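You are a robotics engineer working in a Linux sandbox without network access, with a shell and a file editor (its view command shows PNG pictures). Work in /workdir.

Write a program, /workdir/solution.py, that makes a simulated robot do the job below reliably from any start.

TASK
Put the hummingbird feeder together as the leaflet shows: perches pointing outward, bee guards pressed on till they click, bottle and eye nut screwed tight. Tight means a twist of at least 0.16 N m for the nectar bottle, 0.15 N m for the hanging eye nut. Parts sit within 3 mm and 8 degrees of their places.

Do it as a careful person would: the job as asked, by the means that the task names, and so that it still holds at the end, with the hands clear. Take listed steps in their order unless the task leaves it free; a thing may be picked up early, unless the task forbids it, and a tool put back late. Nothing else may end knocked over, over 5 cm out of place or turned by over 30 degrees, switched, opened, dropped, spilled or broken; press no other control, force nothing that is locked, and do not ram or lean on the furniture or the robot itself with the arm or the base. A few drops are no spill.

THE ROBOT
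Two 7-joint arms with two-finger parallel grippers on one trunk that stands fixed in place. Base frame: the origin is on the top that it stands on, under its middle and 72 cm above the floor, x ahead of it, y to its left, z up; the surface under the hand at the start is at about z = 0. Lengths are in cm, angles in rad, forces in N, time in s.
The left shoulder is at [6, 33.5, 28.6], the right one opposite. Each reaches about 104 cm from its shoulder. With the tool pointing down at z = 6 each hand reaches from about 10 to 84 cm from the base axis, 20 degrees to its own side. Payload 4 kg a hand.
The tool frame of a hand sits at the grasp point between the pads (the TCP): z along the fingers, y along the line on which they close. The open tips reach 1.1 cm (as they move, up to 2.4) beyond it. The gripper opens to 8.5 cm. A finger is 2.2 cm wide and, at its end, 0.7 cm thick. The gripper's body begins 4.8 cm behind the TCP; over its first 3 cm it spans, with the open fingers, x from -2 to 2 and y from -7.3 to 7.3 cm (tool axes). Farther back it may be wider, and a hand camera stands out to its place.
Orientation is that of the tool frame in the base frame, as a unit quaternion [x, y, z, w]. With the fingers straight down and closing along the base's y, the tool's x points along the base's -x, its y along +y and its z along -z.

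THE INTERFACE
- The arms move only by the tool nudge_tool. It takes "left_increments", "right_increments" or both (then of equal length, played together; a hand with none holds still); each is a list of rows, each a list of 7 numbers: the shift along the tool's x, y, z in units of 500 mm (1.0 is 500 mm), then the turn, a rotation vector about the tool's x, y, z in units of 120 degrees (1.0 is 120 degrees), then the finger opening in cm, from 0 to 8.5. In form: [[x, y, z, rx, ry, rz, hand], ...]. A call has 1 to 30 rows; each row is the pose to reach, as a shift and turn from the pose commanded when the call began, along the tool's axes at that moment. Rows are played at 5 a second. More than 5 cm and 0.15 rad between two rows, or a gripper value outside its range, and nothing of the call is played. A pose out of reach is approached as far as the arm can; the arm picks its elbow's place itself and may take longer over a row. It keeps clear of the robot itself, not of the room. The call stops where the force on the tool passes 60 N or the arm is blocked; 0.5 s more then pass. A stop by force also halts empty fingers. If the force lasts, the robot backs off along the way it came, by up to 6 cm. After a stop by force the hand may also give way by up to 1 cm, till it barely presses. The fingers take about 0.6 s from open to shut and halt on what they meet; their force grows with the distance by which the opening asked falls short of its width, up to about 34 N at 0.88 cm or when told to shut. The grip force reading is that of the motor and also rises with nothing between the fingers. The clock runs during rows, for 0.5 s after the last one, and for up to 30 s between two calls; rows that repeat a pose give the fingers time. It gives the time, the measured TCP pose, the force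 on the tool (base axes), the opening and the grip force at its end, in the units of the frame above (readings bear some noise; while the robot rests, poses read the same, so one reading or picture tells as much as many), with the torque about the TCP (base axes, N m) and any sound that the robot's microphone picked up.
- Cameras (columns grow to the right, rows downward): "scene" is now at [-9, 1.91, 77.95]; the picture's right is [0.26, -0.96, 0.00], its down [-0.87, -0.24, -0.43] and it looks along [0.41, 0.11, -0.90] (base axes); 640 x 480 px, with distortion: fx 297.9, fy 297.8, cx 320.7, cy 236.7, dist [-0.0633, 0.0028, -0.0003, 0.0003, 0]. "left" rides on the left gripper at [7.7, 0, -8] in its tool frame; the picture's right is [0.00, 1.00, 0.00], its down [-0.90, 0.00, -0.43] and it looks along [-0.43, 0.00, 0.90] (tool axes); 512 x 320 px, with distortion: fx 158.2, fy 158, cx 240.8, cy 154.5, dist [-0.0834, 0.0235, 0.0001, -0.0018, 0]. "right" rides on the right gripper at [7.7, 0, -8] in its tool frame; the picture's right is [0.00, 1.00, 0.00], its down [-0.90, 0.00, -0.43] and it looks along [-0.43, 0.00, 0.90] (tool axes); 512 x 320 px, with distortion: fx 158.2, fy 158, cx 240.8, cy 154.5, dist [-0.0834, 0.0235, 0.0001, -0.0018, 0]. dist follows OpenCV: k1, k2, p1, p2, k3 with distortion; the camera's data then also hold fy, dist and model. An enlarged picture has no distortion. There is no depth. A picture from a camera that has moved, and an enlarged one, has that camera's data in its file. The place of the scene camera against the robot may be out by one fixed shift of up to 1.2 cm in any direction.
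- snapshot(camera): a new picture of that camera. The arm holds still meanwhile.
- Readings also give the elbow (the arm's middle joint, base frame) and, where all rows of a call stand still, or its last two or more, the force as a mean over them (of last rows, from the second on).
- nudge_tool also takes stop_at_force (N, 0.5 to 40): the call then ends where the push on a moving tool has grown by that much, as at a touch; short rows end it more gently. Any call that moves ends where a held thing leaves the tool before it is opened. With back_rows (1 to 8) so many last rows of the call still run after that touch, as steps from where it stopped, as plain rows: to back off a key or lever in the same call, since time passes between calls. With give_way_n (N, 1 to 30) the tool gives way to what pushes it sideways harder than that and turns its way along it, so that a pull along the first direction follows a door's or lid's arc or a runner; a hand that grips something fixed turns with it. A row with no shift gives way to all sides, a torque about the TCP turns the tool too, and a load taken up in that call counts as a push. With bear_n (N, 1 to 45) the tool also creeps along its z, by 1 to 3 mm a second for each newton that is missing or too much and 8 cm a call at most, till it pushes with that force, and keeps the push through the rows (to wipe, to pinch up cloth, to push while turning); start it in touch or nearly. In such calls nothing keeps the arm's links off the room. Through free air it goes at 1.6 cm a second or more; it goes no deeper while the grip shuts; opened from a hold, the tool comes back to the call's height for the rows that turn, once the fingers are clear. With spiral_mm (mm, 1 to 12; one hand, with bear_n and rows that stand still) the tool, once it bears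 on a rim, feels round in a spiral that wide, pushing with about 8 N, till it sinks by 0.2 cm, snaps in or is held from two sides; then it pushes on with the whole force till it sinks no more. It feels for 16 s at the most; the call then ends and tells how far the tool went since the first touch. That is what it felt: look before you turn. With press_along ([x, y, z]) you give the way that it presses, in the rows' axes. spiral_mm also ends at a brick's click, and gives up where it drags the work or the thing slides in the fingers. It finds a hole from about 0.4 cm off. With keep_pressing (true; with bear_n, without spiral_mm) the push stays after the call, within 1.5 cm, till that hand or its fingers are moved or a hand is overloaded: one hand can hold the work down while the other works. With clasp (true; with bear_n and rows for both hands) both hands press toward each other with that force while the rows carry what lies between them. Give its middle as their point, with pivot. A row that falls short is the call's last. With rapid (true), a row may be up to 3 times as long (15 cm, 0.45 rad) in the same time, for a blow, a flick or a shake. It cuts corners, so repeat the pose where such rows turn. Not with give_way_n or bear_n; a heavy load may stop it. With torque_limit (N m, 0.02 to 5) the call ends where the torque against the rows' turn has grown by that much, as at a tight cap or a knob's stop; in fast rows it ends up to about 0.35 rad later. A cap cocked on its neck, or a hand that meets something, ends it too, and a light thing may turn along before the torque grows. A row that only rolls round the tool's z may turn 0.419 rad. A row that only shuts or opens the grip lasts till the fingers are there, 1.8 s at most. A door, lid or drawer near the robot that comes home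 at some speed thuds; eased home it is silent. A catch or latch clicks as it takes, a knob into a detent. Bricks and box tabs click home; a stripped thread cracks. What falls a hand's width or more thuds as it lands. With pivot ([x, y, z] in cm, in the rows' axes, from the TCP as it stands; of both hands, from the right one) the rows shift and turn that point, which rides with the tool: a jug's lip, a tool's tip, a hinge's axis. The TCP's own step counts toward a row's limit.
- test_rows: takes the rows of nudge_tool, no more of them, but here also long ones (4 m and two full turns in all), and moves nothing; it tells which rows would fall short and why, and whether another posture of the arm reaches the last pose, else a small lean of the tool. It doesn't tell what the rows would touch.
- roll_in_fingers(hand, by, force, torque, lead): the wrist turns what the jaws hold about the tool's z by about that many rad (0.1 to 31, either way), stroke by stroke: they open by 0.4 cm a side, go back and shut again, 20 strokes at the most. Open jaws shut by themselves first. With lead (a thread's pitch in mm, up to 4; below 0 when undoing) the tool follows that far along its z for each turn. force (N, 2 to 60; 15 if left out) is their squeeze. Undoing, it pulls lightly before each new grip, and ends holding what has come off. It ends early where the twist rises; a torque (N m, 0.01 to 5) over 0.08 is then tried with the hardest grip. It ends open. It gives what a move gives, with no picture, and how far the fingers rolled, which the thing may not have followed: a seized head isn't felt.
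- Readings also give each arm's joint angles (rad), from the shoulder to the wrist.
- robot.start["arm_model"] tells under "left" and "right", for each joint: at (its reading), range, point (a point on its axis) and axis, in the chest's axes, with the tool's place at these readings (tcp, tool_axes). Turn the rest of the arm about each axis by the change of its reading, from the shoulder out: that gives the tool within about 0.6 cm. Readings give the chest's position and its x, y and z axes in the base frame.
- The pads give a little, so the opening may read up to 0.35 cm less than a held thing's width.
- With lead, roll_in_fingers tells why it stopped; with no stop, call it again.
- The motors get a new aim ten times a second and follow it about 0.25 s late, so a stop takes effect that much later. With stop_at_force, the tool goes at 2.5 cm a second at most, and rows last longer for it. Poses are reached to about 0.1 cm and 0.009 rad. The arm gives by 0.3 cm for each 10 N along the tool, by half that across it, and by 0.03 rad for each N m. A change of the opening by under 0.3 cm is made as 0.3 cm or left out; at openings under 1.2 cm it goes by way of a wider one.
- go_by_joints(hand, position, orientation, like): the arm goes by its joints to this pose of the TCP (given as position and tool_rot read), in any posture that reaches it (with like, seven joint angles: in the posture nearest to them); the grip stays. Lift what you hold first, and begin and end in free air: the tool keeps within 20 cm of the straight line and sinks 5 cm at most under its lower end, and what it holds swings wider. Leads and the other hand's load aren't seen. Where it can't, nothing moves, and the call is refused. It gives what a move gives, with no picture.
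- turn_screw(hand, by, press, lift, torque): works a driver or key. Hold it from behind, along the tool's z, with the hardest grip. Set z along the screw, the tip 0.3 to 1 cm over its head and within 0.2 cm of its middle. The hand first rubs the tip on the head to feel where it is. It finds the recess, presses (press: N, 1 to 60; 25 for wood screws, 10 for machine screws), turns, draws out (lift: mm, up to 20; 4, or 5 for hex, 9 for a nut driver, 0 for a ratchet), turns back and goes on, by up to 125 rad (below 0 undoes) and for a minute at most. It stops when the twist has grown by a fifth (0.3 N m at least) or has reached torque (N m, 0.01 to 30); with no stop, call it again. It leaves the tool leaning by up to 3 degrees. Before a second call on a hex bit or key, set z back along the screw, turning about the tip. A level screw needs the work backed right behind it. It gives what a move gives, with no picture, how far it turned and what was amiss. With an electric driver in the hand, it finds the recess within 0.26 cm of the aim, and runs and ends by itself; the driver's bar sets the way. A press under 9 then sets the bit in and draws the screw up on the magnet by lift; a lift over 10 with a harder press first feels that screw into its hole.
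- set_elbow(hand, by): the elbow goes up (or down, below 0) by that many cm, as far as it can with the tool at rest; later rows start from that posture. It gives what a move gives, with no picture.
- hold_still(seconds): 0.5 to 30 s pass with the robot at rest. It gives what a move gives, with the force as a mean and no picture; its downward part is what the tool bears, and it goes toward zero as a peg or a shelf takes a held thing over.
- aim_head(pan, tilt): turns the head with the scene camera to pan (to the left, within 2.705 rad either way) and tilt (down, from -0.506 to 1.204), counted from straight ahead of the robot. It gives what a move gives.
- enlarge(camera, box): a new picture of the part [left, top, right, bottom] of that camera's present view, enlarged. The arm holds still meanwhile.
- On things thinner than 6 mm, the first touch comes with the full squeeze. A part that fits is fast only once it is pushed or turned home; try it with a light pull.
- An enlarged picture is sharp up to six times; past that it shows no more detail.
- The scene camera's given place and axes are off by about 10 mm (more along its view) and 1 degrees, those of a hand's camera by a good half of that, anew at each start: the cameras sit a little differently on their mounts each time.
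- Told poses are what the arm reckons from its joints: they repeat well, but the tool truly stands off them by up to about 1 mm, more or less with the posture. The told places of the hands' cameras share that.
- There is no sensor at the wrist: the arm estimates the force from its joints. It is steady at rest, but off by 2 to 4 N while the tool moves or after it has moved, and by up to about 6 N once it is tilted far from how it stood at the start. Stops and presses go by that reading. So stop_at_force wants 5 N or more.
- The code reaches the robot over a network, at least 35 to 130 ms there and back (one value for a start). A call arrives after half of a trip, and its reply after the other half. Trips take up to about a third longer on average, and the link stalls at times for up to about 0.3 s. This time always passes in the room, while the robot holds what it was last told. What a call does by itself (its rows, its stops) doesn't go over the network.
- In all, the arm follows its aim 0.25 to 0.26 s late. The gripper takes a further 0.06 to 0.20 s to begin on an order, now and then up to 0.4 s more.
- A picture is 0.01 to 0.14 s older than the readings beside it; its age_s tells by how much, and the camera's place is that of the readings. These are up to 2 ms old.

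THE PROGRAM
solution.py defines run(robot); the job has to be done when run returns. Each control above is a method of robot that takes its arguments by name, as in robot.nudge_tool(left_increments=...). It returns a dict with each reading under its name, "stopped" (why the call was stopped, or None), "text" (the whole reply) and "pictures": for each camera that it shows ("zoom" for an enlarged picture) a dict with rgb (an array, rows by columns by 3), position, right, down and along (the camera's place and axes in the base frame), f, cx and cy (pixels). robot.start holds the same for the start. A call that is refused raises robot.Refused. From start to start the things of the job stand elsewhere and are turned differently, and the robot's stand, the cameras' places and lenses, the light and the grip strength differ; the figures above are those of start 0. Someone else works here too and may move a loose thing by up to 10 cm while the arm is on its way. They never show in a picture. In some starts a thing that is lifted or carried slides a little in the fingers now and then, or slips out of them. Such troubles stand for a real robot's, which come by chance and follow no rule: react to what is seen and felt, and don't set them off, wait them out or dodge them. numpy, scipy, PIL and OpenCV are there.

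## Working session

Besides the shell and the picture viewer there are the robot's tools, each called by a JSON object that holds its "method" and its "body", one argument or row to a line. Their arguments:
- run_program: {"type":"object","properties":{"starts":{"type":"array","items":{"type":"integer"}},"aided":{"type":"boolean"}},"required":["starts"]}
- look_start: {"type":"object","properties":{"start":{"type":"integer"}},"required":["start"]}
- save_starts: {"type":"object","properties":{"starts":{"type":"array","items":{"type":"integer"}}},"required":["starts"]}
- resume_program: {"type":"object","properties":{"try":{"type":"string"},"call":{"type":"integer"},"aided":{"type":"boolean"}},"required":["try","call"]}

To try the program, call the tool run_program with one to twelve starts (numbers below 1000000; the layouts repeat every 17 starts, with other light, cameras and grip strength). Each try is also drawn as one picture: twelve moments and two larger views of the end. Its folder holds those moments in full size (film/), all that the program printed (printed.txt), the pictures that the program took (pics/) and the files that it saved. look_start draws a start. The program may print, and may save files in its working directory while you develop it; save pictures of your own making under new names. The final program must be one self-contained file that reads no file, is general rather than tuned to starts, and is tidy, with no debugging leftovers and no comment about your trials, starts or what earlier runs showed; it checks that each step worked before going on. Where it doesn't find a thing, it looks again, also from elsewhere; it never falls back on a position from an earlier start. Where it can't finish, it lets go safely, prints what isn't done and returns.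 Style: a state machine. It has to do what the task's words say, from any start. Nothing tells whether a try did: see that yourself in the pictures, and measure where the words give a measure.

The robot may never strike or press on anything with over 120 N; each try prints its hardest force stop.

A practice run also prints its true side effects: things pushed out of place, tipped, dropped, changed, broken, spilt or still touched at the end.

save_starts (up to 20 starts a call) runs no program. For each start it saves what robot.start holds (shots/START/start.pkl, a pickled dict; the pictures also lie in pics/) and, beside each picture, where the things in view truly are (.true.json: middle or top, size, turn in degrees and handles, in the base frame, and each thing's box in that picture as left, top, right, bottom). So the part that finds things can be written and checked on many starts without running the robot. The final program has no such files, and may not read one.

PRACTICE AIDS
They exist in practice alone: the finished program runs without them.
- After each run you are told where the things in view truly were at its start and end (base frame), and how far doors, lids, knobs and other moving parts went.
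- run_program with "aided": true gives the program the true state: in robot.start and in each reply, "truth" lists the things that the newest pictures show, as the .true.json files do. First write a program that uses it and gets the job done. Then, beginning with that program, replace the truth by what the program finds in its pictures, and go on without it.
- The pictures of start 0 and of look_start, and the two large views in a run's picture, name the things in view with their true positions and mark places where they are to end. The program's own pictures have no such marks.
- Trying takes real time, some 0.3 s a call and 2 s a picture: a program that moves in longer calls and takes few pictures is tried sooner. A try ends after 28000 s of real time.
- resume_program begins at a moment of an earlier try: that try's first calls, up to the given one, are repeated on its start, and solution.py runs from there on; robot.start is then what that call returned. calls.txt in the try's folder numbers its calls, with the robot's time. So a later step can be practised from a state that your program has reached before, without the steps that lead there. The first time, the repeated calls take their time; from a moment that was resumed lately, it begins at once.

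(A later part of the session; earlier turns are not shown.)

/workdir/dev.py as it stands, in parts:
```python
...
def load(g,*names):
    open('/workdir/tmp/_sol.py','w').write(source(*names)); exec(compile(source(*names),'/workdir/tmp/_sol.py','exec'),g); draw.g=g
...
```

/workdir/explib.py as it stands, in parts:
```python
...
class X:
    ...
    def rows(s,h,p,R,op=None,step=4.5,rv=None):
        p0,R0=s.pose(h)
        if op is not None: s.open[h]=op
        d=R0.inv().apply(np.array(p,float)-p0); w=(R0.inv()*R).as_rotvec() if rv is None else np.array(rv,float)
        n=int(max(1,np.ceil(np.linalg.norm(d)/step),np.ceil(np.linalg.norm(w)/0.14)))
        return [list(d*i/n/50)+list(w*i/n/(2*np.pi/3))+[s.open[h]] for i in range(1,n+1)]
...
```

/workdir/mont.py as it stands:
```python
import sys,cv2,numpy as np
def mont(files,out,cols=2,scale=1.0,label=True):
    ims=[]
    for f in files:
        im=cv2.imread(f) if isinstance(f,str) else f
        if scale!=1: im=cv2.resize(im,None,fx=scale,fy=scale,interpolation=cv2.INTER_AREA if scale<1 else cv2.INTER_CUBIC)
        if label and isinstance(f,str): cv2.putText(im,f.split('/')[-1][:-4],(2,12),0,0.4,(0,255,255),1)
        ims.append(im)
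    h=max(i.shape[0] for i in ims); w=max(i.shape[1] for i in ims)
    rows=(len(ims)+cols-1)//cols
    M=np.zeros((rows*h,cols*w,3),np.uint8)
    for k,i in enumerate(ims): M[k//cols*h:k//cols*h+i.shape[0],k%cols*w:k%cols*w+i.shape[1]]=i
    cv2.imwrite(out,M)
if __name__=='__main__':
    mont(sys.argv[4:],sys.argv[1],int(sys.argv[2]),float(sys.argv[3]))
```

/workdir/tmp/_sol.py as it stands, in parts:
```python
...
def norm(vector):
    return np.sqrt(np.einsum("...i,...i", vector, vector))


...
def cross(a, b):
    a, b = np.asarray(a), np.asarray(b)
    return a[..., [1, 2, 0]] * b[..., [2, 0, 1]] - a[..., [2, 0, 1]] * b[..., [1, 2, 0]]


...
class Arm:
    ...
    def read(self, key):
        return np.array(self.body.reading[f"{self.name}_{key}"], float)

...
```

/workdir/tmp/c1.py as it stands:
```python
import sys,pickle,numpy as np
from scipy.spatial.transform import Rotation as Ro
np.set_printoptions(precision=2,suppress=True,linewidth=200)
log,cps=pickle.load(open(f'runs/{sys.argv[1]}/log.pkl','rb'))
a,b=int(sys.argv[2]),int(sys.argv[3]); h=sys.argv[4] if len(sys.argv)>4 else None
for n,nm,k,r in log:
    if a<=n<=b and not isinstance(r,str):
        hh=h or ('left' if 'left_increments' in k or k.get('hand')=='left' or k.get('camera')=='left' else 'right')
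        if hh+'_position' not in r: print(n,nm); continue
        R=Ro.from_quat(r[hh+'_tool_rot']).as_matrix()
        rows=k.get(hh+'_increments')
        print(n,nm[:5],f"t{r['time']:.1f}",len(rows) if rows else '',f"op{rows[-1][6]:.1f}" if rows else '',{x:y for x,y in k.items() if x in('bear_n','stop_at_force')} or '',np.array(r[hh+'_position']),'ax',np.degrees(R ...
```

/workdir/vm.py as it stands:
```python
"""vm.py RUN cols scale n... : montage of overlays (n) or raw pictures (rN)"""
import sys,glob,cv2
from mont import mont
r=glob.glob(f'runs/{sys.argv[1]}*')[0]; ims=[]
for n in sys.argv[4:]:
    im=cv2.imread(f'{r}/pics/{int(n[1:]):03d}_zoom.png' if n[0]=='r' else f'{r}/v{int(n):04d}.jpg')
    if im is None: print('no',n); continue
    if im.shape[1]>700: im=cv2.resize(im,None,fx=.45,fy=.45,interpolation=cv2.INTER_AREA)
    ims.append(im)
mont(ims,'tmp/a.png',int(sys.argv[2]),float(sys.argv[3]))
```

View /workdir/tmp/a.png

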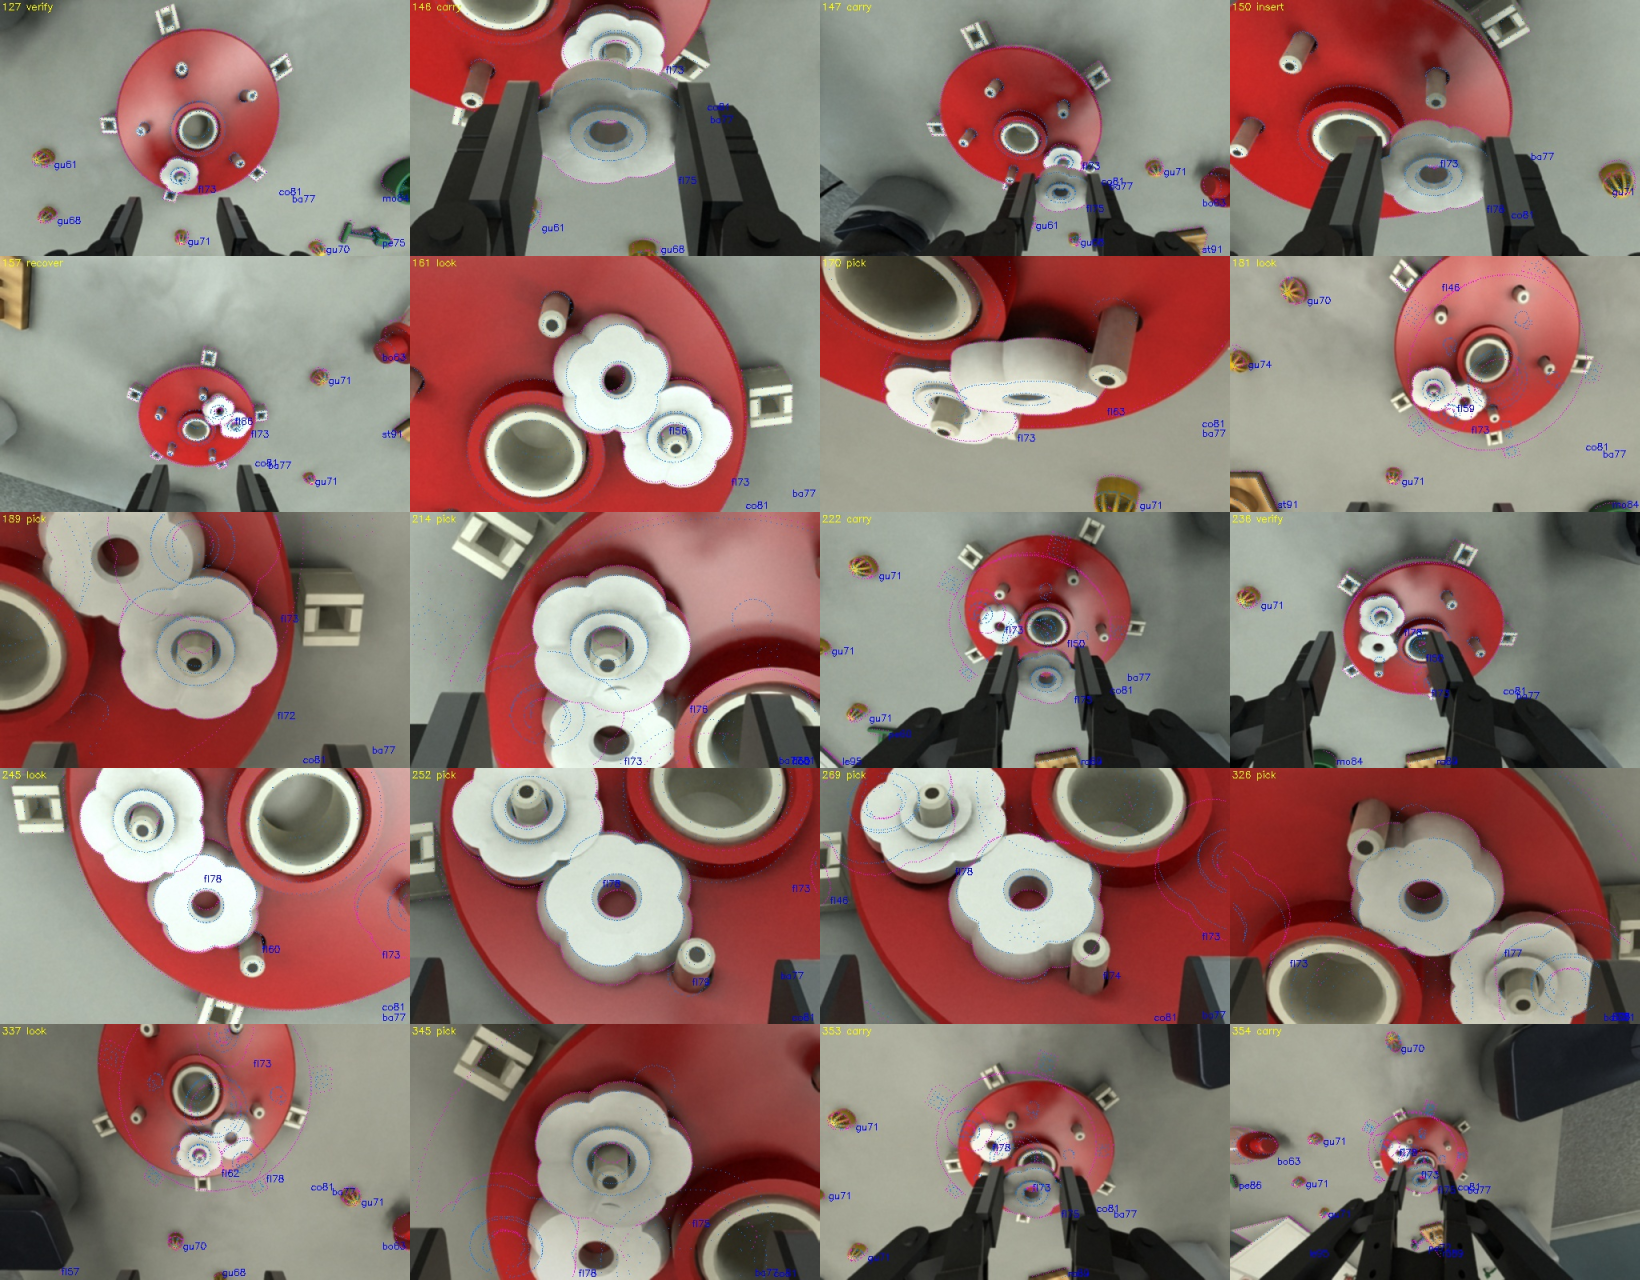

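```bash
cd /workdir; python tmp/c1.py 016_start66 169 175; python tmp/c1.py 016_start66 251 257; python tmp/c1.py 016_start66 268 274;  python tmp/c1.py 016_start66 325 331; grep -n -A14 'def flower_grips' src/c_parts.py; sed -n 1,75p src/c_parts.py; sed -n 160,180p src/c_parts.py
```

```text
169 hold_ t393.7    [23.4   9.96  9.85] ax [  6.   -32.01] F [ 0.  -1.3  1.3] T [0.12 0.05 0.08] w 5.4 
170 enlarge
171 nudge t395.0 2 op5.4  [23.83  8.44  7.64] ax [  6.29 -31.6 ] F [ 0.1 -0.4  1.5] T [0.14 0.1  0.17] w 5.4 
172 nudge t397.3 8 op5.4 {'stop_at_force': 9} [23.99  7.24  5.62] ax [  6.8  -31.87] F [-0.1 -2.8  0.6] T [0.37 0.15 0.14] w 5.4 
173 nudge t398.7 1 op0.0  [24.01  7.29  5.76] ax [  6.77 -31.72] F [ 1.2 -0.3  2.8] T [0.17 0.25 0.01] w 0.0 
174 nudge t400.1 1 op5.4  [24.02  7.2   5.59] ax [  6.77 -31.72] F [ 1.2 -2.2  1.8] T [ 0.43  0.36 -0.01] w 5.35 
175 nudge t401.4 4 op5.4  [23.38 10.02  9.84] ax [  6.51 -31.67] F [ 0.2 -1.3 -0.4] T [ 0.   -0.01  0.16] w 5.35 
251 hold_ t578.1    [ 47.32 -32.92  67.16] ax [38.88  0.07] F [ 3.   0.6 -0.3] T [-0.08  0.23 -0.09] w 4.25 
252 enlarge
253 nudge t579.5 2 op5.4  [24.63  6.52  6.6 ] ax [-40.69 -16.91] F [2.  0.2 0.5] T [-0.15 -0.03 -0.18] w 5.4 
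254 nudge t581.9 9 op5.4 {'stop_at_force': 9} [22.87  5.75  5.01] ax [-40.69 -16.67] F [ 2.8  0.  -0.1] T [-0.03  0.11 -0.14] w 5.4 
255 nudge t583.4 1 op0.0  [22.88  5.75  5.36] ax [-40.69 -16.67] F [3.5 0.7 7.2] T [-0.24  0.26 -0.07] w 2.71 
256 nudge t585.0 1 op5.4  [22.86  5.77  5.39] ax [-40.69 -16.73] F [ 2.4 -1.2  1.2] T [-0.08  0.06 -0.13] w 5.35 
257 nudge t586.5 4 op5.4  [26.3   7.17  7.87] ax [-40.35 -16.78] F [1.8 0.7 0.5] T [-0.2   0.02 -0.06] w 5.4 
268 hold_ t634.6    [ 47.32 -32.92  67.16] ax [38.89  0.03] F [ 3.   0.7 -0.4] T [-0.07  0.21 -0.09] w 4.25 
269 enlarge
270 nudge t636.0 2 op5.4  [24.59  8.37  6.12] ax [-44.58 -20.96] F [3.7 1.1 0.5] T [-0.16 -0.08 -0.16] w 5.4 
271 nudge t638.3 9 op5.4 {'stop_at_force': 9} [22.62  7.54  4.79] ax [-44.82 -21.09] F [3.9 0.7 0.4] T [-0.13 -0.07 -0.22] w 5.4 
272 nudge t639.5 1 op0.0  [22.63  7.54  4.89] ax [-44.76 -21.27] F [3.4 0.4 2.9] T [-0.17 -0.08 -0.2 ] w 3.05 
273 nudge t640.5 1 op5.4  [22.62  7.55  4.76] ax [-44.88 -21.13] F [2.9 0.2 1. ] T [-0.1  -0.21 -0.26] w 5.35 
274 nudge t641.9 4 op5.4  [26.51  9.29  7.42] ax [-44.52 -21.1 ] F [ 1.7 -0.2 -1.1] T [-0.15 -0.03 -0.29] w 5.35 
325 hold_ t778.5    [22.38  6.98 10.12] ax [-1.44  0.76] F [-1.1 -1.8 -0.3] T [ 0.27 -0.19 -0.04] w 5.45 
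326 enlarge
327 nudge t779.8 2 op5.4  [22.1   6.83  7.42] ax [0.04 0.94] F [ 1.3 -0.4  2.4] T [ 0.17  0.13 -0.09] w 5.45 
328 nudge t782.0 8 op5.4 {'stop_at_force': 9} [22.2   7.1   5.12] ax [0.27 0.41] F [ 1.2 -3.1  0.5] T [ 0.56  0.01 -0.03] w 5.45 
329 nudge t783.2 1 op0.0  [22.2   7.12  5.17] ax [0.25 0.52] F [ 1.5 -2.1  0.9] T [0.3  0.14 0.07] w 0.77 
330 nudge t784.4 1 op5.4  [22.2   7.11  5.16] ax [0.27 0.41] F [ 1.7 -2.  -0.1] T [0.31 0.12 0.06] w 5.45 
331 nudge t785.7 4 op5.4  [22.22  6.9  10.1 ] ax [0.36 0.54] F [ 2.2 -0.9 -0.3] T [ 0.26  0.27 -0.09] w 5.4 

# ---------------------------------------------------------------- the things on the table

USUAL, RESTING, LEANING = range(3)


class Grip:
    """A way to pinch a part: the closing axis, the places that the pads should cover, and the width.

    Only an exact grip is good enough for putting the part on the feeder.
    """

    def __init__(self, axis, places, width, exact=True):
        self.axis, self.places, self.width, self.exact = unit(axis), np.array(places, float), width, exact


def round_grips(width, heights, count=12, spread=0.0, off_centre=0.0, exact=True):
    """Grips across the z axis, from evenly spaced sides."""
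    return [Grip(turn(Z * a)[:3, 0], carry(turn(Z * a), [(off_centre * (-1) ** k, y, z) for z in heights
                                                       for y in {-spread, 0.0, spread}]), width, exact)
            for k, a in enumerate(np.arange(count) * 2 * PI / count)]


class Kind:
    """A sort of thing. Its z axis points up when it is assembled.

    period: the turn about z that leaves it looking the same, 0 if any does.
    rests: the (tilt, spin) angles in degrees at which it lies on a table, the handiest first.
    leans: other tilts at which it may be found.
    drops: how far it may be tipped from its handiest rest and still fall back when it is let go.
    inner: the weight of the edges inside its silhouette.
    """

    def __init__(self, name, meshes, colour=None, count=1, period=2 * PI, rests=((0, 0),), leans=(),
                 drops=(), grips=(), inner=1.0, spacing=0.25):
        self.name, self.colour, self.count, self.period = name, colour, count, period
        self.grips, self.inner = list(grips), inner
        self.solid = Solid(*meshes, spacing=spacing)
        self.tree = cKDTree(self.solid.cloud)
        self.spacing, self.paints = spacing, [(colour, self.solid)]
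        self.girth = norm(self.solid.points[:, :2]).max()
        self.balls = np.pad(thinned(self.solid.cloud, self.solid.radius / 3.5), ((0, 0), (0, 1)), constant_values=0.1)
        self.twins = [turn(Z * a) for a in np.arange(0, 2 * PI - 0.01, period or PI / 6)]
        self.rests = [turn(Y * tilt * DEG) @ turn(Z * spin * DEG) for tilt, spin in rests]
        self.drops = [[turn(turn(Z * a)[:3, 1] * tip * DEG) @ self.rests[0] for a in np.arange(16 if tip else 1) * PI / 8]
                      for tip in drops]
        spins = np.arange(0, period, PI / 6) if period > PI / 2 else [0.0]
        tipped = [turn(Y * tilt * DEG) @ turn(Z * spin) for tilt in leans for spin in spins]
        self.attitudes, self.ranks = [], []
        for k, lie in enumerate(self.rests + tipped):
            span = max(period, 0.1) if abs(lie[2, 2]) > 0.999 else 2 * PI
            yaws = np.arange(0, span - 0.01, np.clip(0.8 / self.solid.radius, 4 * DEG, 15 * DEG))
            self.attitudes += [self.lowered(turn(Z * yaw) @ lie) for yaw in yaws]
            self.ranks += [USUAL if k == 0 else RESTING if k < len(rests) else LEANING] * len(yaws)
        self.attitudes = np.array(self.attitudes)

    def lowered(self, pose, level=0.0):
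        """The pose, moved up or down until the lowest point is at a level."""
        return shift(0, 0, level - carry(pose, self.solid.points)[:, 2].min()) @ pose

    def twin_near(self, pose, other):
        """Of the poses that look like the given one, the nearest to another."""
        rot = pose[:3, :3].T @ other[:3, :3]
        spin = np.arctan2(rot[1, 0] - rot[0, 1], rot[0, 0] + rot[1, 1])
        return pose @ turn(Z * (spin - wrap(spin, self.period) if self.period else spin))

    def at_rest(self, pose):
        """The nearest pose in which it would lie on the table, and how far it has to tip for that."""
        up = pose[2, :3]
        ups = [(rest @ twin)[2, :3] for rest in self.rests for twin in self.twins]
        if self.period < PI / 2:
            ups = [np.r_[unit(up[:2] + 1e-9) * norm(other[:2]), other[2]] for other in ups]
        nearest = min(ups, key=lambda other: angle(up, other))
        tip = rotvec(swing(pose[:3, :3] @ nearest, Z)[:3, :3])
        return self.lowered(turn_about(tip, carry(pose, self.solid.middle)) @ pose), norm(tip)

BASIN = Kind("basin", basin_meshes(), "white", period=FIFTH)
COVER = Kind("cover", cover_meshes(), "red", period=FIFTH, leans=(10, 20), grips=round_grips(4.6, (0.8, 1.2), 20))
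COVER.paints.append(("white", Solid(disc(1.9, 0, 1.4), *repeated(5, placed(shift(TUBE_CIRCLE, 0, 0), disc(0.4, 0, 2.1, 8))))))
FLOWER = Kind("flower", flower_meshes(), "white", 5, FIFTH, ((0, 0), (180, 0)), TUMBLED, (0, 30, 50, 62),
              round_grips(3.6, (0.65,), 10, 0.7, 0.09) + round_grips(3.6, (0.42,), 10, 0, 0.09, exact=False),
              spacing=0.15)
GUARD = Kind("bee guard", guard_meshes(), "gold", 5, PI / 4, ((0, 0), (90, 0), (117, 0)), (20, 40, 60, 140, 160, 180),
             (0, 12, 24), round_grips(1.7, (0.3, 0.5, 0.7), 16), inner=0.5, spacing=0.1)
PERCH = Kind("perch", perch_meshes(), "green", 5, rests=((23.5, 0), (174, 0), (88, 108), (88, -108)), leans=TUMBLED,
             drops=(0, 15, 28, 45), grips=perch_grips(), inner=0.3, spacing=0.15)
BOTTLE = Kind("bottle", bottle_meshes() + [STUD], "red", period=0, rests=((90, 0), (0, 0)), leans=(70, 80, 100, 110),
              grips=round_grips(5.55, (10.2, 10.8, 11.4)) + round_grips(5.55, (7.4, 8.0, 8.6)), spacing=0.35)
BOTTLE.paints += [("gold", Solid(STUD)), ("white", BOTTLE.solid)]
MOAT = Kind("ant moat", [lathe([(0.45, 0), (2.25, 0), (2.66, 2.15), (2.38, 2.15), (2.0, 0.3), (0.9, 0.3), (0.9, 2.0),
                                (0.57, 2.0), (0.45, 1.85), (0.45, 0)], 32)],
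            "green", period=0, rests=((0, 0), (180, 0)), leans=TUMBLED, drops=(0, 25, 45, 57),
            grips=round_grips(5.3, (1.5, 1.8, 2.1)) + round_grips(5.3, (1.67,), exact=False))
MOAT.paints.append(("white", MOAT.solid))
NUT = Kind("eye nut", nut_meshes(), "gold", period=PI, rests=((0, 0), (109, 0)), leans=TUMBLED, drops=(0, 12, 24),
           grips=nut_grips(), spacing=0.15)
```

```bash
cd /workdir; sed -n 100,176p src/d_kin.py; for s in 63 64 69 71 74 75 76 77; do echo == $s; grep 'TROUBLE' runs/016_start$s/log.txt | cut -c9-70 | uniq -c; done
```

```text
            path.append(q)
        return np.array(path), good



# ---------------------------------------------------------------- the robot's body, as balls (x, y, z, radius)

OPEN = 8.5


def tip_reach(opening):
    """How far the finger tips stand beyond the tool point."""
    return np.sqrt(5.715 ** 2 - (opening / 2 - 0.55) ** 2) - 3.27


def beads(start, end, radius, count):
    return [(*point, radius) for point in np.linspace(start, end, count)]


def finger_balls(opening):
    """Both fingers' last 4 cm, in the tool frame."""
    y, z = opening / 2, tip_reach(opening)
    one = [ball for back in (0.36, 0.9, 1.45) for ball in beads((-0.77, y + 0.36, z - back), (0.77, y + 0.36, z - back), 0.41, 4)]
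    one += [(x, y + 0.65, z - back, 0.72) for x in (-0.55, 0.55) for back in (2.2, 3.0)]
    return np.vstack([one, np.multiply(one, (1, -1, 1, 1))])


@functools.lru_cache(None)
def hand_balls(opening):
    """The hand with its fingers and cameras, in the tool frame."""
    y, z, shut = opening / 2, tip_reach(opening), 1 - opening / OPEN
    knuckle, elbow = np.array([0, y + 2.4, z - 5.2]), np.array([0, 6.2 - 0.7 * shut, -8.7 + 2.3 * shut])
    one = [(x, y + 1.0, z - 4.2, 1.1) for x in (-0.95, 0.95)] + beads(knuckle, elbow, 1.45, 3)
    one += [(x, y / 2 + 1.1, z / 2 - 6.1, 1.4) for x in (-0.95, 0.95)] + [(0, 1.6, -8.9, 3.3)]
    one += [(-4.0, 1.0, -10.8, 2.2), (-4.0, 1.0, -13.8, 2.2), (5.9, 3.2, -15.8, 2.5)]
    middle = [(0, 0, -11.6, 4.6), (0, 0, -15.5, 4.6), (5.9, 0, -15.8, 2.5), (5.3, 0, -10.8, 1.6), (8.4, 0, -9.6, 2.5)]
    return np.vstack([finger_balls(opening), one, np.multiply(one, (1, -1, 1, 1)), middle])


@functools.lru_cache(None)
def hand_screens(opening):
    """Solids that stand for the hand where its own camera sees it, in the tool frame."""
    y, z = opening / 2, tip_reach(opening)
    sideways = frame(np.column_stack([Y, Z, X]))
    links = [([(y + 0.75, z - 0.9), (y + 0.3, z - 0.9), (y + 0.3, z - 4.6), (y + 1.45, z - 4.6), (y + 1.4, z - 2.0)], 1.15),
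             ([(y + 1.4, z - 3.5), (y, z - 3.8), (0.6 * y, -8), (7.4, -8), (y + 3.2, z - 4.7)], 1.2),
             ([(y + 1.4, z - 3.9), (y, z - 3.9), (0.6, -7.8), (2.1, -7.8)], 2.0)]
    meshes = [block((-1.13, 1.13), (y - 0.03, y + 0.75), (z - 3.8, z + 0.03))]
    meshes += [placed(sideways, prism(outline, -half, half)) for outline, half in links]
    meshes += [placed(turn(Z * PI), mesh) for mesh in meshes] + [block((-3.2, 3.2), (-2.5, 2.5), (-8, -6.2))]
    return [Solid(mesh, spacing=20) for mesh in meshes]


def moved_balls(poses, balls):
    centres = carry(poses, balls[:, :3])
    return np.concatenate([centres, np.broadcast_to(balls[:, 3:], (*centres.shape[:-1], 1))], -1)


def link_balls(points):
    """The upper arm, the forearm and the wrist, from the joint points."""
    shoulder, elbow, wrist, flange = (points[..., k, None, :] for k in (1, 3, 5, 6))
    links = [(shoulder, elbow, np.linspace(0.2, 1, 7), 6.6), (elbow, wrist, np.linspace(0.2, 1, 6), 5.4),
             (wrist, flange, np.array([0.5, 1.0]), 4.6)]
    return np.concatenate([np.concatenate([start + (end - start) * shares[:, None],
                                           np.full((*points.shape[:-2], len(shares), 1), radius)], -1)
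                           for start, end, shares, radius in links], -2)


def column_balls(chain):
    """An arm's fixed foot and its shoulder."""
    x, y, z = chain.shoulder
    return np.array(beads((x, y, 0), (x, y, 18), 4.85, 10) + beads((x - 3.5, y, 1), (x - 3.5, y, 7), 3.0, 3)
                    + [(x, y, z - 5, 5.8), (x, y, z + 1, 6.4)])


MAST = np.array([(0, 0, 0.5, 5.3), (0, 0, 3.5, 5.3), (0, 0, 7, 4.8), (-8, 0, 10, 4.0), (-12, 0, 78, 9.0)]
                + beads((-5, 0, 10.5), (4.8, 0, 10.5), 3.4, 5) + beads((0, 0, 12), (-16.5, 0, 76), 2.6, 24))
== 63
      1 the flower has moved in the fingers
      1 the flower slipped out of the fingers
      1 the grip on the flower is not as planned
      1 the left arm was stopped on its way: stopped (left hand): the 
== 64
      1 the right arm was stopped on its way: stopped (right hand): th
      3 the eye nut slipped out of the fingers
== 69
      1 the bee guard has moved in the fingers
      1 the right arm was stopped on its way: stopped (right hand): th
      1 the left arm was stopped on its way: stopped in row 21 (left h
      1 the right arm was stopped on its way: stopped (right hand): th
== 71
      1 the grip on the flower is not as planned
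      2 the flower has moved in the fingers
      2 the eye nut could not be screwed tight
== 74
      4 Traceback (most recent call last):
      1 the grip on the eye nut is not as planned
      4 the eye nut could not be screwed tight
== 75
      1 Traceback (most recent call last):
      1 the left arm was stopped on its way: stopped (left hand): the 
      5 the eye nut could not be screwed tight
== 76
      2 the right arm was stopped on its way: stopped (right hand): th
      1 the left arm was stopped on its way: stopped (left hand): the 
== 77
      4 the flower has moved in the fingers
```

```bash
cd /workdir; python tmp/c1.py 016_start77 93 103 | cut -c1-190; python tmp/c1.py 016_start77 226 230| cut -c1-190; python tmp/c1.py 016_start72 232 236| cut -c1-190;  python vm.py 016_start77 4 0.8 94 103 132 141 226 235 263 272; for r in runs/015_* runs/016_*; do awk -v r=${r#runs/} '/^\[/{if($5=="make_plan")k=$6} /spiral \[/{print r,k,$0}' $r/log.txt; done | cut -c1-110 | sed 's/_start/ /' | grep flower
```

```text
93 hold_ t223.9    [ 46.85 -26.67  67.15] ax [38.37  5.97] F [-2.   1.2 -1.1] T [-0.14 -0.39 -0.21] w 8.53 
94 enlarge
95 nudge t225.7 2 op0.0  [47.27  2.74  7.25] ax [-0.08 -0.47] F [-0.1 -1.5  1.9] T [0.35 0.08 0.08] w 3.32 
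96 nudge t228.9 18 op0.0 {'stop_at_force': 7} [47.33  2.67  6.06] ax [ 0.03 -0.46] F [ 1.4 -1.5  1. ] T [0.16 0.38 0.03] w 3.32 stopped in row 13 (left hand):
97 nudge t246.1 5 op0.0 {'bear_n': 9} [47.31  2.38  5.54] ax [ 0.5  -0.54] F [ 4.  -1.6  8.2] T [0.12 0.48 0.11] w 3.32 
98 nudge t246.8 1 op0.0  [47.13  2.5   5.57] ax [ 0.35 -0.09] F [ 4.  -2.   4.1] T [0.18 0.62 0.16] w 3.32 
99 nudge t248.2 4 op0.0  [47.06  2.52  8.1 ] ax [ 0.35 -0.09] F [ 0.5 -2.8 -0.7] T [0.52 0.3  0.27] w 3.32 
100 enlarge
101 nudge t249.4 1 op0.0  [47.19  2.65  9.14] ax [-0.07 -0.69] F [-0.2 -2.8  0.4] T [0.67 0.09 0.07] w 3.32 
102 hold_ t250.5    [ 46.85 -26.67  67.15] ax [38.37  5.97] F [-2.1  1.6 -0.8] T [-0.2  -0.37 -0.24] w 8.53 
103 enlarge
226 enlarge
227 nudge t439.3 2 op0.0  [55.65  3.68  7.34] ax [0.33 0.25] F [ 1.3 -1.6  1.8] T [0.31 0.32 0.25] w 3.32 
228 nudge t442.6 18 op0.0 {'stop_at_force': 7} [55.8   3.6   6.05] ax [0.45 0.14] F [ 1.7 -1.6  1.6] T [0.29 0.35 0.14] w 3.32 stopped in row 13 (left hand):
229 nudge t459.7 5 op0.0 {'bear_n': 9} [55.98  3.8   5.65] ax [0.21 0.36] F [-2.6  0.9  8.2] T [0.42 0.05 0.04] w 3.32 
230 nudge t460.5 1 op0.0  [55.98  3.8   5.65] ax [-0.01  0.23] F [-1.4 -0.4  4.8] T [ 0.41 -0.1  -0.01] w 3.32 
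232 enlarge
233 nudge t479.2 2 op0.0  [57.81 -4.59  7.25] ax [-0.16  1.03] F [1.4 0.4 1.9] T [-0.05  0.28  0.11] w 3.31 
234 nudge t482.6 18 op0.0 {'stop_at_force': 7} [57.91 -4.45  5.84] ax [0.04 0.72] F [1.7 0.  1. ] T [-0.01  0.34  0.13] w 3.31 stopped in row 14 (right hand)
235 nudge t499.7 5 op0.0 {'bear_n': 9} [57.63 -4.37  5.59] ax [0.02 0.83] F [ 0.9 -4.   7.9] T [ 0.14 -0.04 -0.02] w 3.31 
236 nudge t500.4 1 op0.0  [57.61 -4.29  5.63] ax [0.18 0.64] F [ 2.2 -2.8  4.8] T [ 0.26 -0.06  0.02] w 3.31 
```

View /workdir/tmp/a.png

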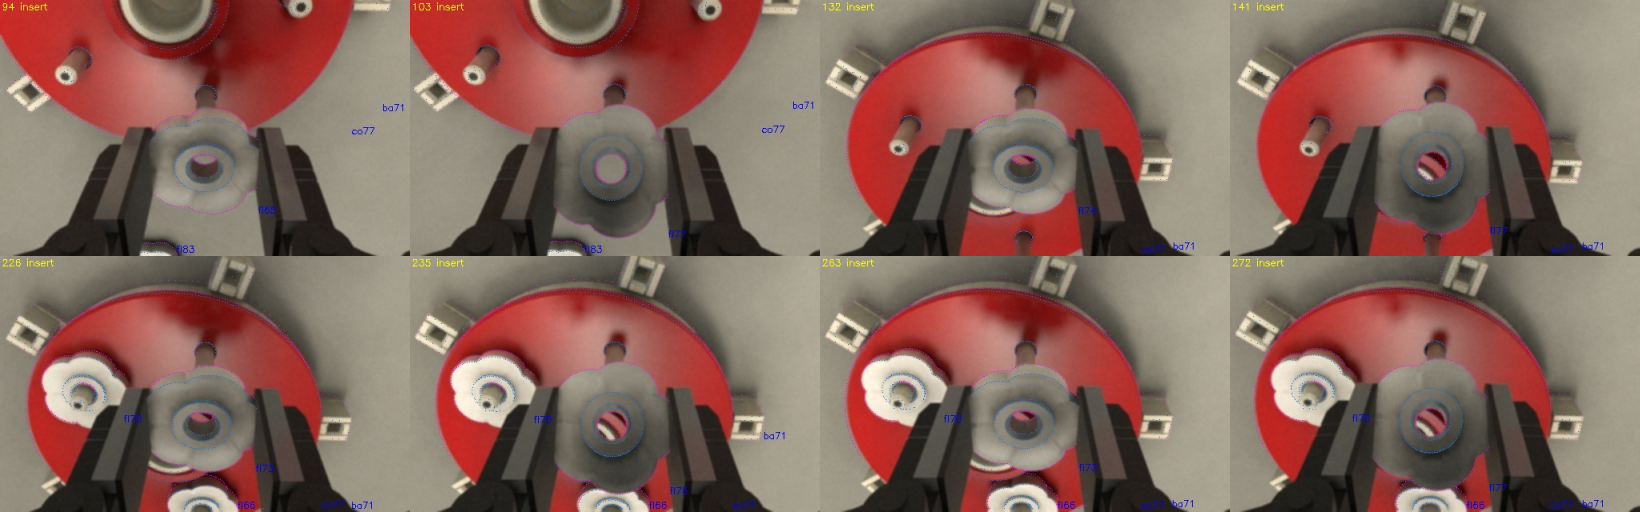

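```bash
cd /workdir; cat > tmp/u3.py <<'E'
import re,glob,pickle,numpy as np,sys
from scipy.spatial.transform import Rotation as Ro
np.set_printoptions(precision=2,suppress=True,linewidth=200)
def vec(l): return np.array(re.findall(r'\[([^\]]*)\]',l)[0].split(),float)
kind=sys.argv[1]; rows=[]
for d in sorted(glob.glob('runs/01[56]_start*')):
    log,cps=pickle.load(open(d+'/log.pkl','rb')); calls={n:(nm,k,r) for n,nm,k,r in log if not isinstance(r,str)}
    L=open(d+'/log.txt').read().split('\n'); cur=''
    for i,l in enumerate(L):
        if l.startswith('[') and 'make_plan' in l: cur=l.split('make_plan ')[1].split(' [')[0]
        if l.startswith('[') and l.rstrip().endswith('insert') and cur==kind:
            blk=[]
            for m in L[i+1:i+40]:
                if m.startswith('[') and 'verify' not in m: break
                blk.append(m)
            ml=[m for m in blk if 'measure_load' in m]
            if not ml: continue
            n=int(ml[0].split()[0]); hand=calls[n][1]['camera']
            if n+2 not in calls or hand+'_tool_rot' not in calls[n+2][2]: continue
            R=Ro.from_quat(calls[n+2][2][hand+'_tool_rot']).as_matrix()
            ex=R[:,0]*[1,1,0]; ex/=np.linalg.norm(ex); ey=np.cross(ex,[0,0,1.]); F=np.array([ex,ey])
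            lean=np.degrees(np.arctan2(R[:,2]@ex,-R[2,2]))
            loc=[m for m in blk if 'local' in m]; sp=[m for m in blk if 'spiral' in m]; rel=[m for m in blk if 'release at' in m]; tf=[m for m in blk if 'track_feeder True' in m]
            o=dict(run=d[5:],n=n,hand=hand,lean=lean,loc=F@vec(loc[0]) if loc else None,sp=vec(sp[0])[2] if sp else None,rel=np.r_[F@vec(rel[0]),vec(rel[0])[2]] if rel else None,tf=F@vec(tf[-1])[:3] if tf and rel and not sp else None,s=float(ml[0].split(' s ')[1].split()[0]),
                   locs=float(loc[0].split(']')[1].split()[0]) if loc else 0)
            rows.append(o)
pickle.dump(rows,open(f'tmp/ins_{kind}.pkl','wb'))
for lo,hi in ((-60,-15),(-15,-5),(-5,5),(5,15),(15,60)):
    r=[o for o in rows if lo<=o['lean']<hi]
    if not r: continue
    g=[o for o in r if o['tf'] is not None and o['loc'] is not None]
    print(lo,hi,len(r),'spirals',sum(o['sp'] is not None for o in r),*( (f'{k} {np.mean([o[k] for o in g],0)} {np.std([o[k] for o in g],0)}' for k in ('loc','rel','tf')) if g else ()))
for o in rows:
    if o['sp'] is not None: print(o['run'],o['n'],o['hand'],round(o['lean']),o['loc'],o['locs'],'caught',o['sp'],o['rel'])
E
python tmp/u3.py flower; python tmp/u3.py 'bee guard';  python tmp/u3.py 'perch'
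```

```text
-60 -15 2 spirals 1
-15 -5 16 spirals 8 loc [-0.01 -0.02] [0.03 0.06] rel [ 0.02 -0.05 -0.02] [0.05 0.04 0.06] tf [-0.   -0.12] [0.08 0.04]
-5 5 113 spirals 54 loc [-0.04  0.01] [0.03 0.04] rel [-0.04  0.02  0.02] [0.06 0.07 0.04] tf [-0.01 -0.02] [0.09 0.08]
5 15 3 spirals 0 loc [ 0.03 -0.04] [0.05 0.05] rel [ 0.03 -0.09  0.02] [0.04 0.09 0.02] tf [-0.01 -0.09] [0.01 0.05]
15 60 3 spirals 2 loc [-0.02 -0.06] [0. 0.] rel [-0.02 -0.07  0.1 ] [0. 0. 0.] tf [ 0.01 -0.04] [0. 0.]
015_start51 98 left -1 [-0.07 -0.02] 0.88 caught 1.51 [-0.06 -0.34  0.12]
015_start51 154 left -1 [-0.06 -0.01] 0.7 caught 1.53 [-0.32 -0.41  0.09]
015_start51 183 left -10 [0.04 0.03] 0.84 caught 1.69 [-0.05 -0.16  0.14]
015_start51 220 right 0 [0.02 0.03] 0.85 caught 1.5 [-0.2   0.22  0.04]
015_start52 263 right 0 [0.04 0.06] 0.94 caught 1.39 [ 0.26  0.26 -0.22]
015_start54 237 right -20 [-0.05  0.02] 0.88 caught 1.41 [-0.15  0.28 -0.04]
015_start55 125 right 0 [0.   0.05] 0.91 caught 1.48 [ 0.19 -0.2  -0.  ]
015_start55 154 right 0 [-0.01  0.08] 0.85 caught 1.48 [-0.34  0.12  0.01]
015_start56 246 right -10 [-0.04  0.01] 0.84 caught 1.43 [-0.35  0.11 -0.04]
015_start57 134 right -10 [-0.02  0.04] 0.63 caught 1.45 [0.2  0.24 0.03]
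015_start58 148 left 0 [0.01 0.03] 0.87 caught 1.58 [-0.38  0.07 -0.1 ]
015_start58 178 left 0 [0.09 0.  ] 0.87 caught 1.66 [-0.17 -0.16 -0.01]
015_start58 210 right 0 [0.01 0.13] 0.89 caught 1.7 [-0.11 -0.06  0.05]
015_start58 244 left -10 [0.01 0.17] 0.88 caught 1.68 [-0.03 -0.02  0.01]
015_start58 468 right 21 [ 0.08 -0.03] 0.0 caught 1.49 None
015_start58 520 right 0 [-0.5  -0.03] 0.36 caught 0.89 None
015_start59 112 left 1 [-0.02  0.06] 0.72 caught 1.55 [ 0.04 -0.01  0.02]
015_start59 143 left 1 [-0.03  0.08] 0.95 caught 1.59 [-0.05  0.03  0.11]
015_start59 235 right -1 [-0.04 -0.03] 0.82 caught 1.49 [-0.06 -0.14 -0.02]
015_start59 285 right 0 [ 0.06 -0.01] 0.9 caught 1.68 [-0.03  0.06  0.04]
015_start60 91 left 0 [-0.01  0.07] 0.9 caught 1.53 [-0.31 -0.18 -0.01]
015_start60 120 left 0 [-0.07  0.11] 0.62 caught 1.66 [-0.5  -0.05 -0.04]
015_start60 149 left -1 [-0.03  0.12] 0.87 caught 1.47 None
015_start60 206 left 0 [0.01 0.08] 0.95 caught 1.6 [ 0.34 -0.06 -0.03]
015_start60 278 right 0 [-0.06  0.  ] 0.93 caught 1.44 [-0.28 -0.15 -0.11]
015_start62 86 right 0 [-0.02 -0.03] 0.93 caught 1.46 [-0.03 -0.09 -0.04]
015_start62 180 right 0 [0.03 0.01] 0.85 caught 1.38 [-0.18 -0.27 -0.06]
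016_start63 126 left -1 [-0.01 -0.02] 0.92 caught 2.52 None
016_start65 91 right -10 [-0.02 -0.01] 0.89 caught 1.64 None
016_start65 127 right 0 [-0.02  0.07] 0.49 caught 1.35 None
016_start65 167 right 4 [-0.05  0.01] 0.92 caught 1.32 [ 0.43  0.04 -0.06]
016_start65 196 right -10 [ 0.   -0.02] 0.7 caught 1.66 None
016_start65 252 right 1 [-0.04  0.04] 0.74 caught 1.44 [ 0.2   0.34 -0.01]
016_start65 313 right 19 [-0.02 -0.01] 0.99 caught 1.57 [ 0.49 -0.05 -0.03]
016_start65 360 right 0 [ 0.04 -0.07] 0.9 caught 1.57 None
016_start65 396 right 0 [-0.04 -0.  ] 0.63 caught 1.46 None
016_start65 503 right 0 [-0.03 -0.09] 0.78 caught 1.4 None
016_start65 540 right 1 [ 0.02 -0.08] 0.77 caught 1.46 None
016_start65 596 right 0 [0.   0.04] 0.91 caught 1.58 None
016_start65 632 right 1 [0.03 0.02] 0.82 caught 1.63 [-0.11  0.28 -0.02]
016_start67 206 right 0 [-0.03 -0.03] 0.82 caught 1.3 [-0.37  0.02 -0.08]
016_start67 302 left 0 [ 0.03 -0.02] 0.9 caught 1.63 [-0.14 -0.1  -0.02]
016_start69 186 left 0 [-0.06  0.1 ] 0.67 caught 1.48 [-0.28  0.29 -0.16]
016_start71 135 left 0 [ 0.01 -0.01] 0.93 caught 1.55 [ 0.13 -0.09 -0.01]
016_start71 167 left 0 [0.01 0.02] 0.95 caught 1.63 None
016_start71 205 left 0 [-0.03  0.01] 0.75 caught 1.53 [ 0.01 -0.07  0.02]
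016_start71 233 left 0 [0.01 0.01] 0.94 caught 1.62 [0.01 0.08 0.  ]
016_start71 270 right 0 [0.02 0.  ] 0.91 caught 1.62 [-0.28 -0.13 -0.01]
016_start72 232 right 0 [ 0.01 -0.04] 0.88 caught 0.82 None
016_start72 269 right 0 [-0.05 -0.06] 0.65 caught 1.55 [-0.21 -0.33 -0.03]
016_start72 298 right 0 [-0.   -0.07] 0.92 caught 1.59 [ 0.06 -0.12  0.04]
016_start74 132 right 0 [-0.03 -0.06] 0.78 caught 1.37 [-0.2  -0.26 -0.22]
016_start75 280 left -11 [-0.08  0.  ] 0.82 caught 1.5 [-0.33  0.24  0.02]
016_start75 351 right -10 [-0.04  0.01] 0.83 caught 1.39 [-0.09  0.33 -0.01]
016_start76 111 right 1 [-0.05  0.02] 0.89 caught 1.26 [ 0.25  0.27 -0.15]
016_start76 150 right 1 [0.03 0.08] 0.9 caught 1.05 [0.2  0.03 0.13]
016_start76 253 left 1 [-0.01  0.02] 0.84 caught 1.49 [0.08 0.04 0.1 ]
016_start77 94 left 0 [-0.03  0.05] 0.85 caught 1.11 None
016_start77 132 left 0 [-0.01 -0.01] 0.81 caught 0.92 None
016_start77 169 left 0 [-0.03  0.04] 0.65 caught 1.64 [-0.46 -0.03  0.08]
016_start77 197 left 0 [-0.03  0.07] 0.91 caught 1.68 [-0.02 -0.22  0.12]
016_start77 226 left 0 [-0.03  0.03] 0.77 caught 0.96 None
016_start77 263 left 0 [-0.01  0.02] 0.81 caught 0.73 None
016_start77 300 left 0 [-0.04 -0.04] 0.71 caught 1.57 [-0.22 -0.36 -0.05]
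016_start77 358 right 0 [-0.08 -0.01] 0.91 caught 1.61 [-0.12 -0.13 -0.  ]
-60 -15 2 spirals 0 loc [-0.04 -0.06] [0.03 0.04] rel [ 0.02 -0.1   0.28] [0.02 0.06 0.22] tf [-0.02 -0.1 ] [0.04 0.  ]
-15 -5 7 spirals 5 loc [-0.01  0.01] [0.05 0.01] rel [0.03 0.04 0.28] [0.09 0.05 0.2 ] tf [-0.02 -0.02] [0.01 0.02]
-5 5 90 spirals 21 loc [-0.02  0.02] [0.03 0.03] rel [-0.03  0.03  0.2 ] [0.05 0.05 0.16] tf [ 0.04 -0.  ] [0.06 0.07]
5 15 4 spirals 0 loc [0.01 0.02] [0.02 0.01] rel [0.03 0.03 0.19] [0.04 0.02 0.06] tf [ 0.06 -0.04] [0.04 0.03]
15 60 2 spirals 0 loc [ 0.01 -0.  ] [0.   0.05] rel [ 0.01 -0.04  0.08] [0.03 0.01 0.  ] tf [ 0.06 -0.03] [0.05 0.05]
015_start51 358 left 2 [-0.04  0.  ] 0.73 caught 0.59 [-0.07 -0.13  0.14]
015_start51 421 right 5 [0.01 0.06] 0.7 caught 0.73 [-0.23  0.31  0.15]
015_start52 361 right -9 [-0.04 -0.02] 0.54 caught 0.69 [0.07 0.18 0.16]
015_start52 399 right -10 [-0.03 -0.  ] 0.83 caught 0.56 [0.05 0.   0.06]
015_start52 439 left 4 [-0.08  0.03] 0.79 caught 0.61 [-0.14  0.08  0.2 ]
015_start53 353 left 2 [-0.05  0.02] 0.89 caught 0.56 [ 0.21 -0.12  0.12]
015_start53 462 left 3 [0.01 0.04] 0.84 caught 0.55 [-0.34  0.2   0.22]
015_start55 332 left 2 [-0.07  0.04] 0.83 caught 0.59 [0.04 0.11 0.04]
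015_start55 360 right 2 [0.04 0.03] 0.81 caught 0.72 [-0.15 -0.03  0.22]
015_start55 436 right 3 [-0.02  0.03] 0.82 caught 0.59 [-0.16  0.17  0.17]
015_start59 367 right 3 [-0.    0.03] 0.85 caught 0.75 [-0.26  0.26  0.16]
015_start61 472 right -10 [0.02 0.01] 0.83 caught 0.66 [-0.18  0.07 -0.09]
015_start61 498 right -8 [0. 0.] 0.82 caught 0.6 [0.44 0.05 0.12]
015_start62 302 right 3 [ 0.   -0.04] 0.82 caught 0.65 [ 0.01 -0.1   0.17]
015_start62 374 right 2 [-0.02  0.03] 0.81 caught 0.58 [-0.22  0.04  0.1 ]
016_start63 445 left 3 [-0.05  0.06] 0.74 caught 0.52 [-0.02  0.01  0.02]
016_start65 766 right 1 [0.02 0.04] 0.83 caught 0.57 [-0.02  0.34 -0.03]
016_start71 492 right 2 [0.01 0.03] 0.73 caught 0.66 [-0.28  0.1   0.11]
016_start71 529 right 2 [-0.09  0.01] 0.77 caught 0.68 [-0.24  0.12  0.06]
016_start71 566 right 3 [ 0.02 -0.02] 0.74 caught 0.68 [-0.3  -0.01 -0.03]
016_start72 384 right 2 [-0.03  0.03] 0.8 caught 0.68 [-0.35  0.05  0.05]
016_start75 494 left -10 [-0.04  0.03] 0.72 caught 0.64 [0.03 0.08 0.01]
016_start76 378 left 1 [-0.03  0.02] 0.81 caught 0.54 [-0.15  0.06  0.06]
016_start76 417 right 2 [0.02 0.01] 0.73 caught 0.57 [0.24 0.3  0.33]
016_start76 533 right 3 [ 0.02 -0.01] 0.72 caught 0.64 [ 0.28 -0.12  0.01]
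016_start77 396 right 3 [ 0.02 -0.01] 0.78 caught 0.76 [-0.08  0.1   0.19]
-60 -15 7 spirals 1 loc [-0.02  0.04] [0.07 0.08] rel [-0.04  0.03  0.14] [0.08 0.04 0.08] tf [0.03 0.01] [0.13 0.09]
-15 -5 4 spirals 0 loc [-0.04  0.02] [0.04 0.02] rel [-0.03  0.02  0.06] [0.03 0.04 0.05] tf [-0.03 -0.05] [0.08 0.01]
-5 5 61 spirals 4 loc [-0.03  0.01] [0.04 0.03] rel [-0.03  0.01  0.07] [0.05 0.06 0.08] tf [ 0.01 -0.01] [0.11 0.07]
5 15 4 spirals 1 loc [-0.01  0.  ] [0.01 0.03] rel [-0.05  0.    0.04] [0.03 0.08 0.05] tf [ 0.06 -0.03] [0.07 0.09]
15 60 6 spirals 3 loc [0.08 0.  ] [0.12 0.06] rel [ 0.08 -0.    0.04] [0.13 0.08 0.03] tf [ 0.02 -0.01] [0.15 0.06]
015_start54 675 left 0 [-0.09 -0.02] 0.7 caught 1.27 [-0.36 -0.05  0.08]
015_start55 501 right 1 [-0.06  0.08] 0.73 caught 1.22 [-0.2  -0.21  0.06]
015_start60 519 left 20 [0.02 0.09] 0.35 caught 1.19 [-0.12  0.03 -0.02]
015_start61 632 left -41 [-0.09 -0.  ] 0.65 caught 1.39 [ 0.26 -0.2   0.21]
015_start62 619 left 21 [-0.02 -0.06] 0.7 caught 1.06 [ 0.05 -0.37 -0.05]
016_start63 724 right 20 [-0.34  0.02] 0.72 caught 1.19 [-0.3  -0.12  0.01]
016_start65 890 right 0 [ 0.02 -0.02] 0.69 caught 1.18 [-0.28 -0.15  0.01]
016_start77 603 left 12 [-0.05 -0.  ] 0.67 caught 1.18 [-0.33 -0.04  0.08]
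016_start77 635 left 0 [-0.06  0.  ] 0.8 caught 1.18 [-0.35  0.29  0.05]
```

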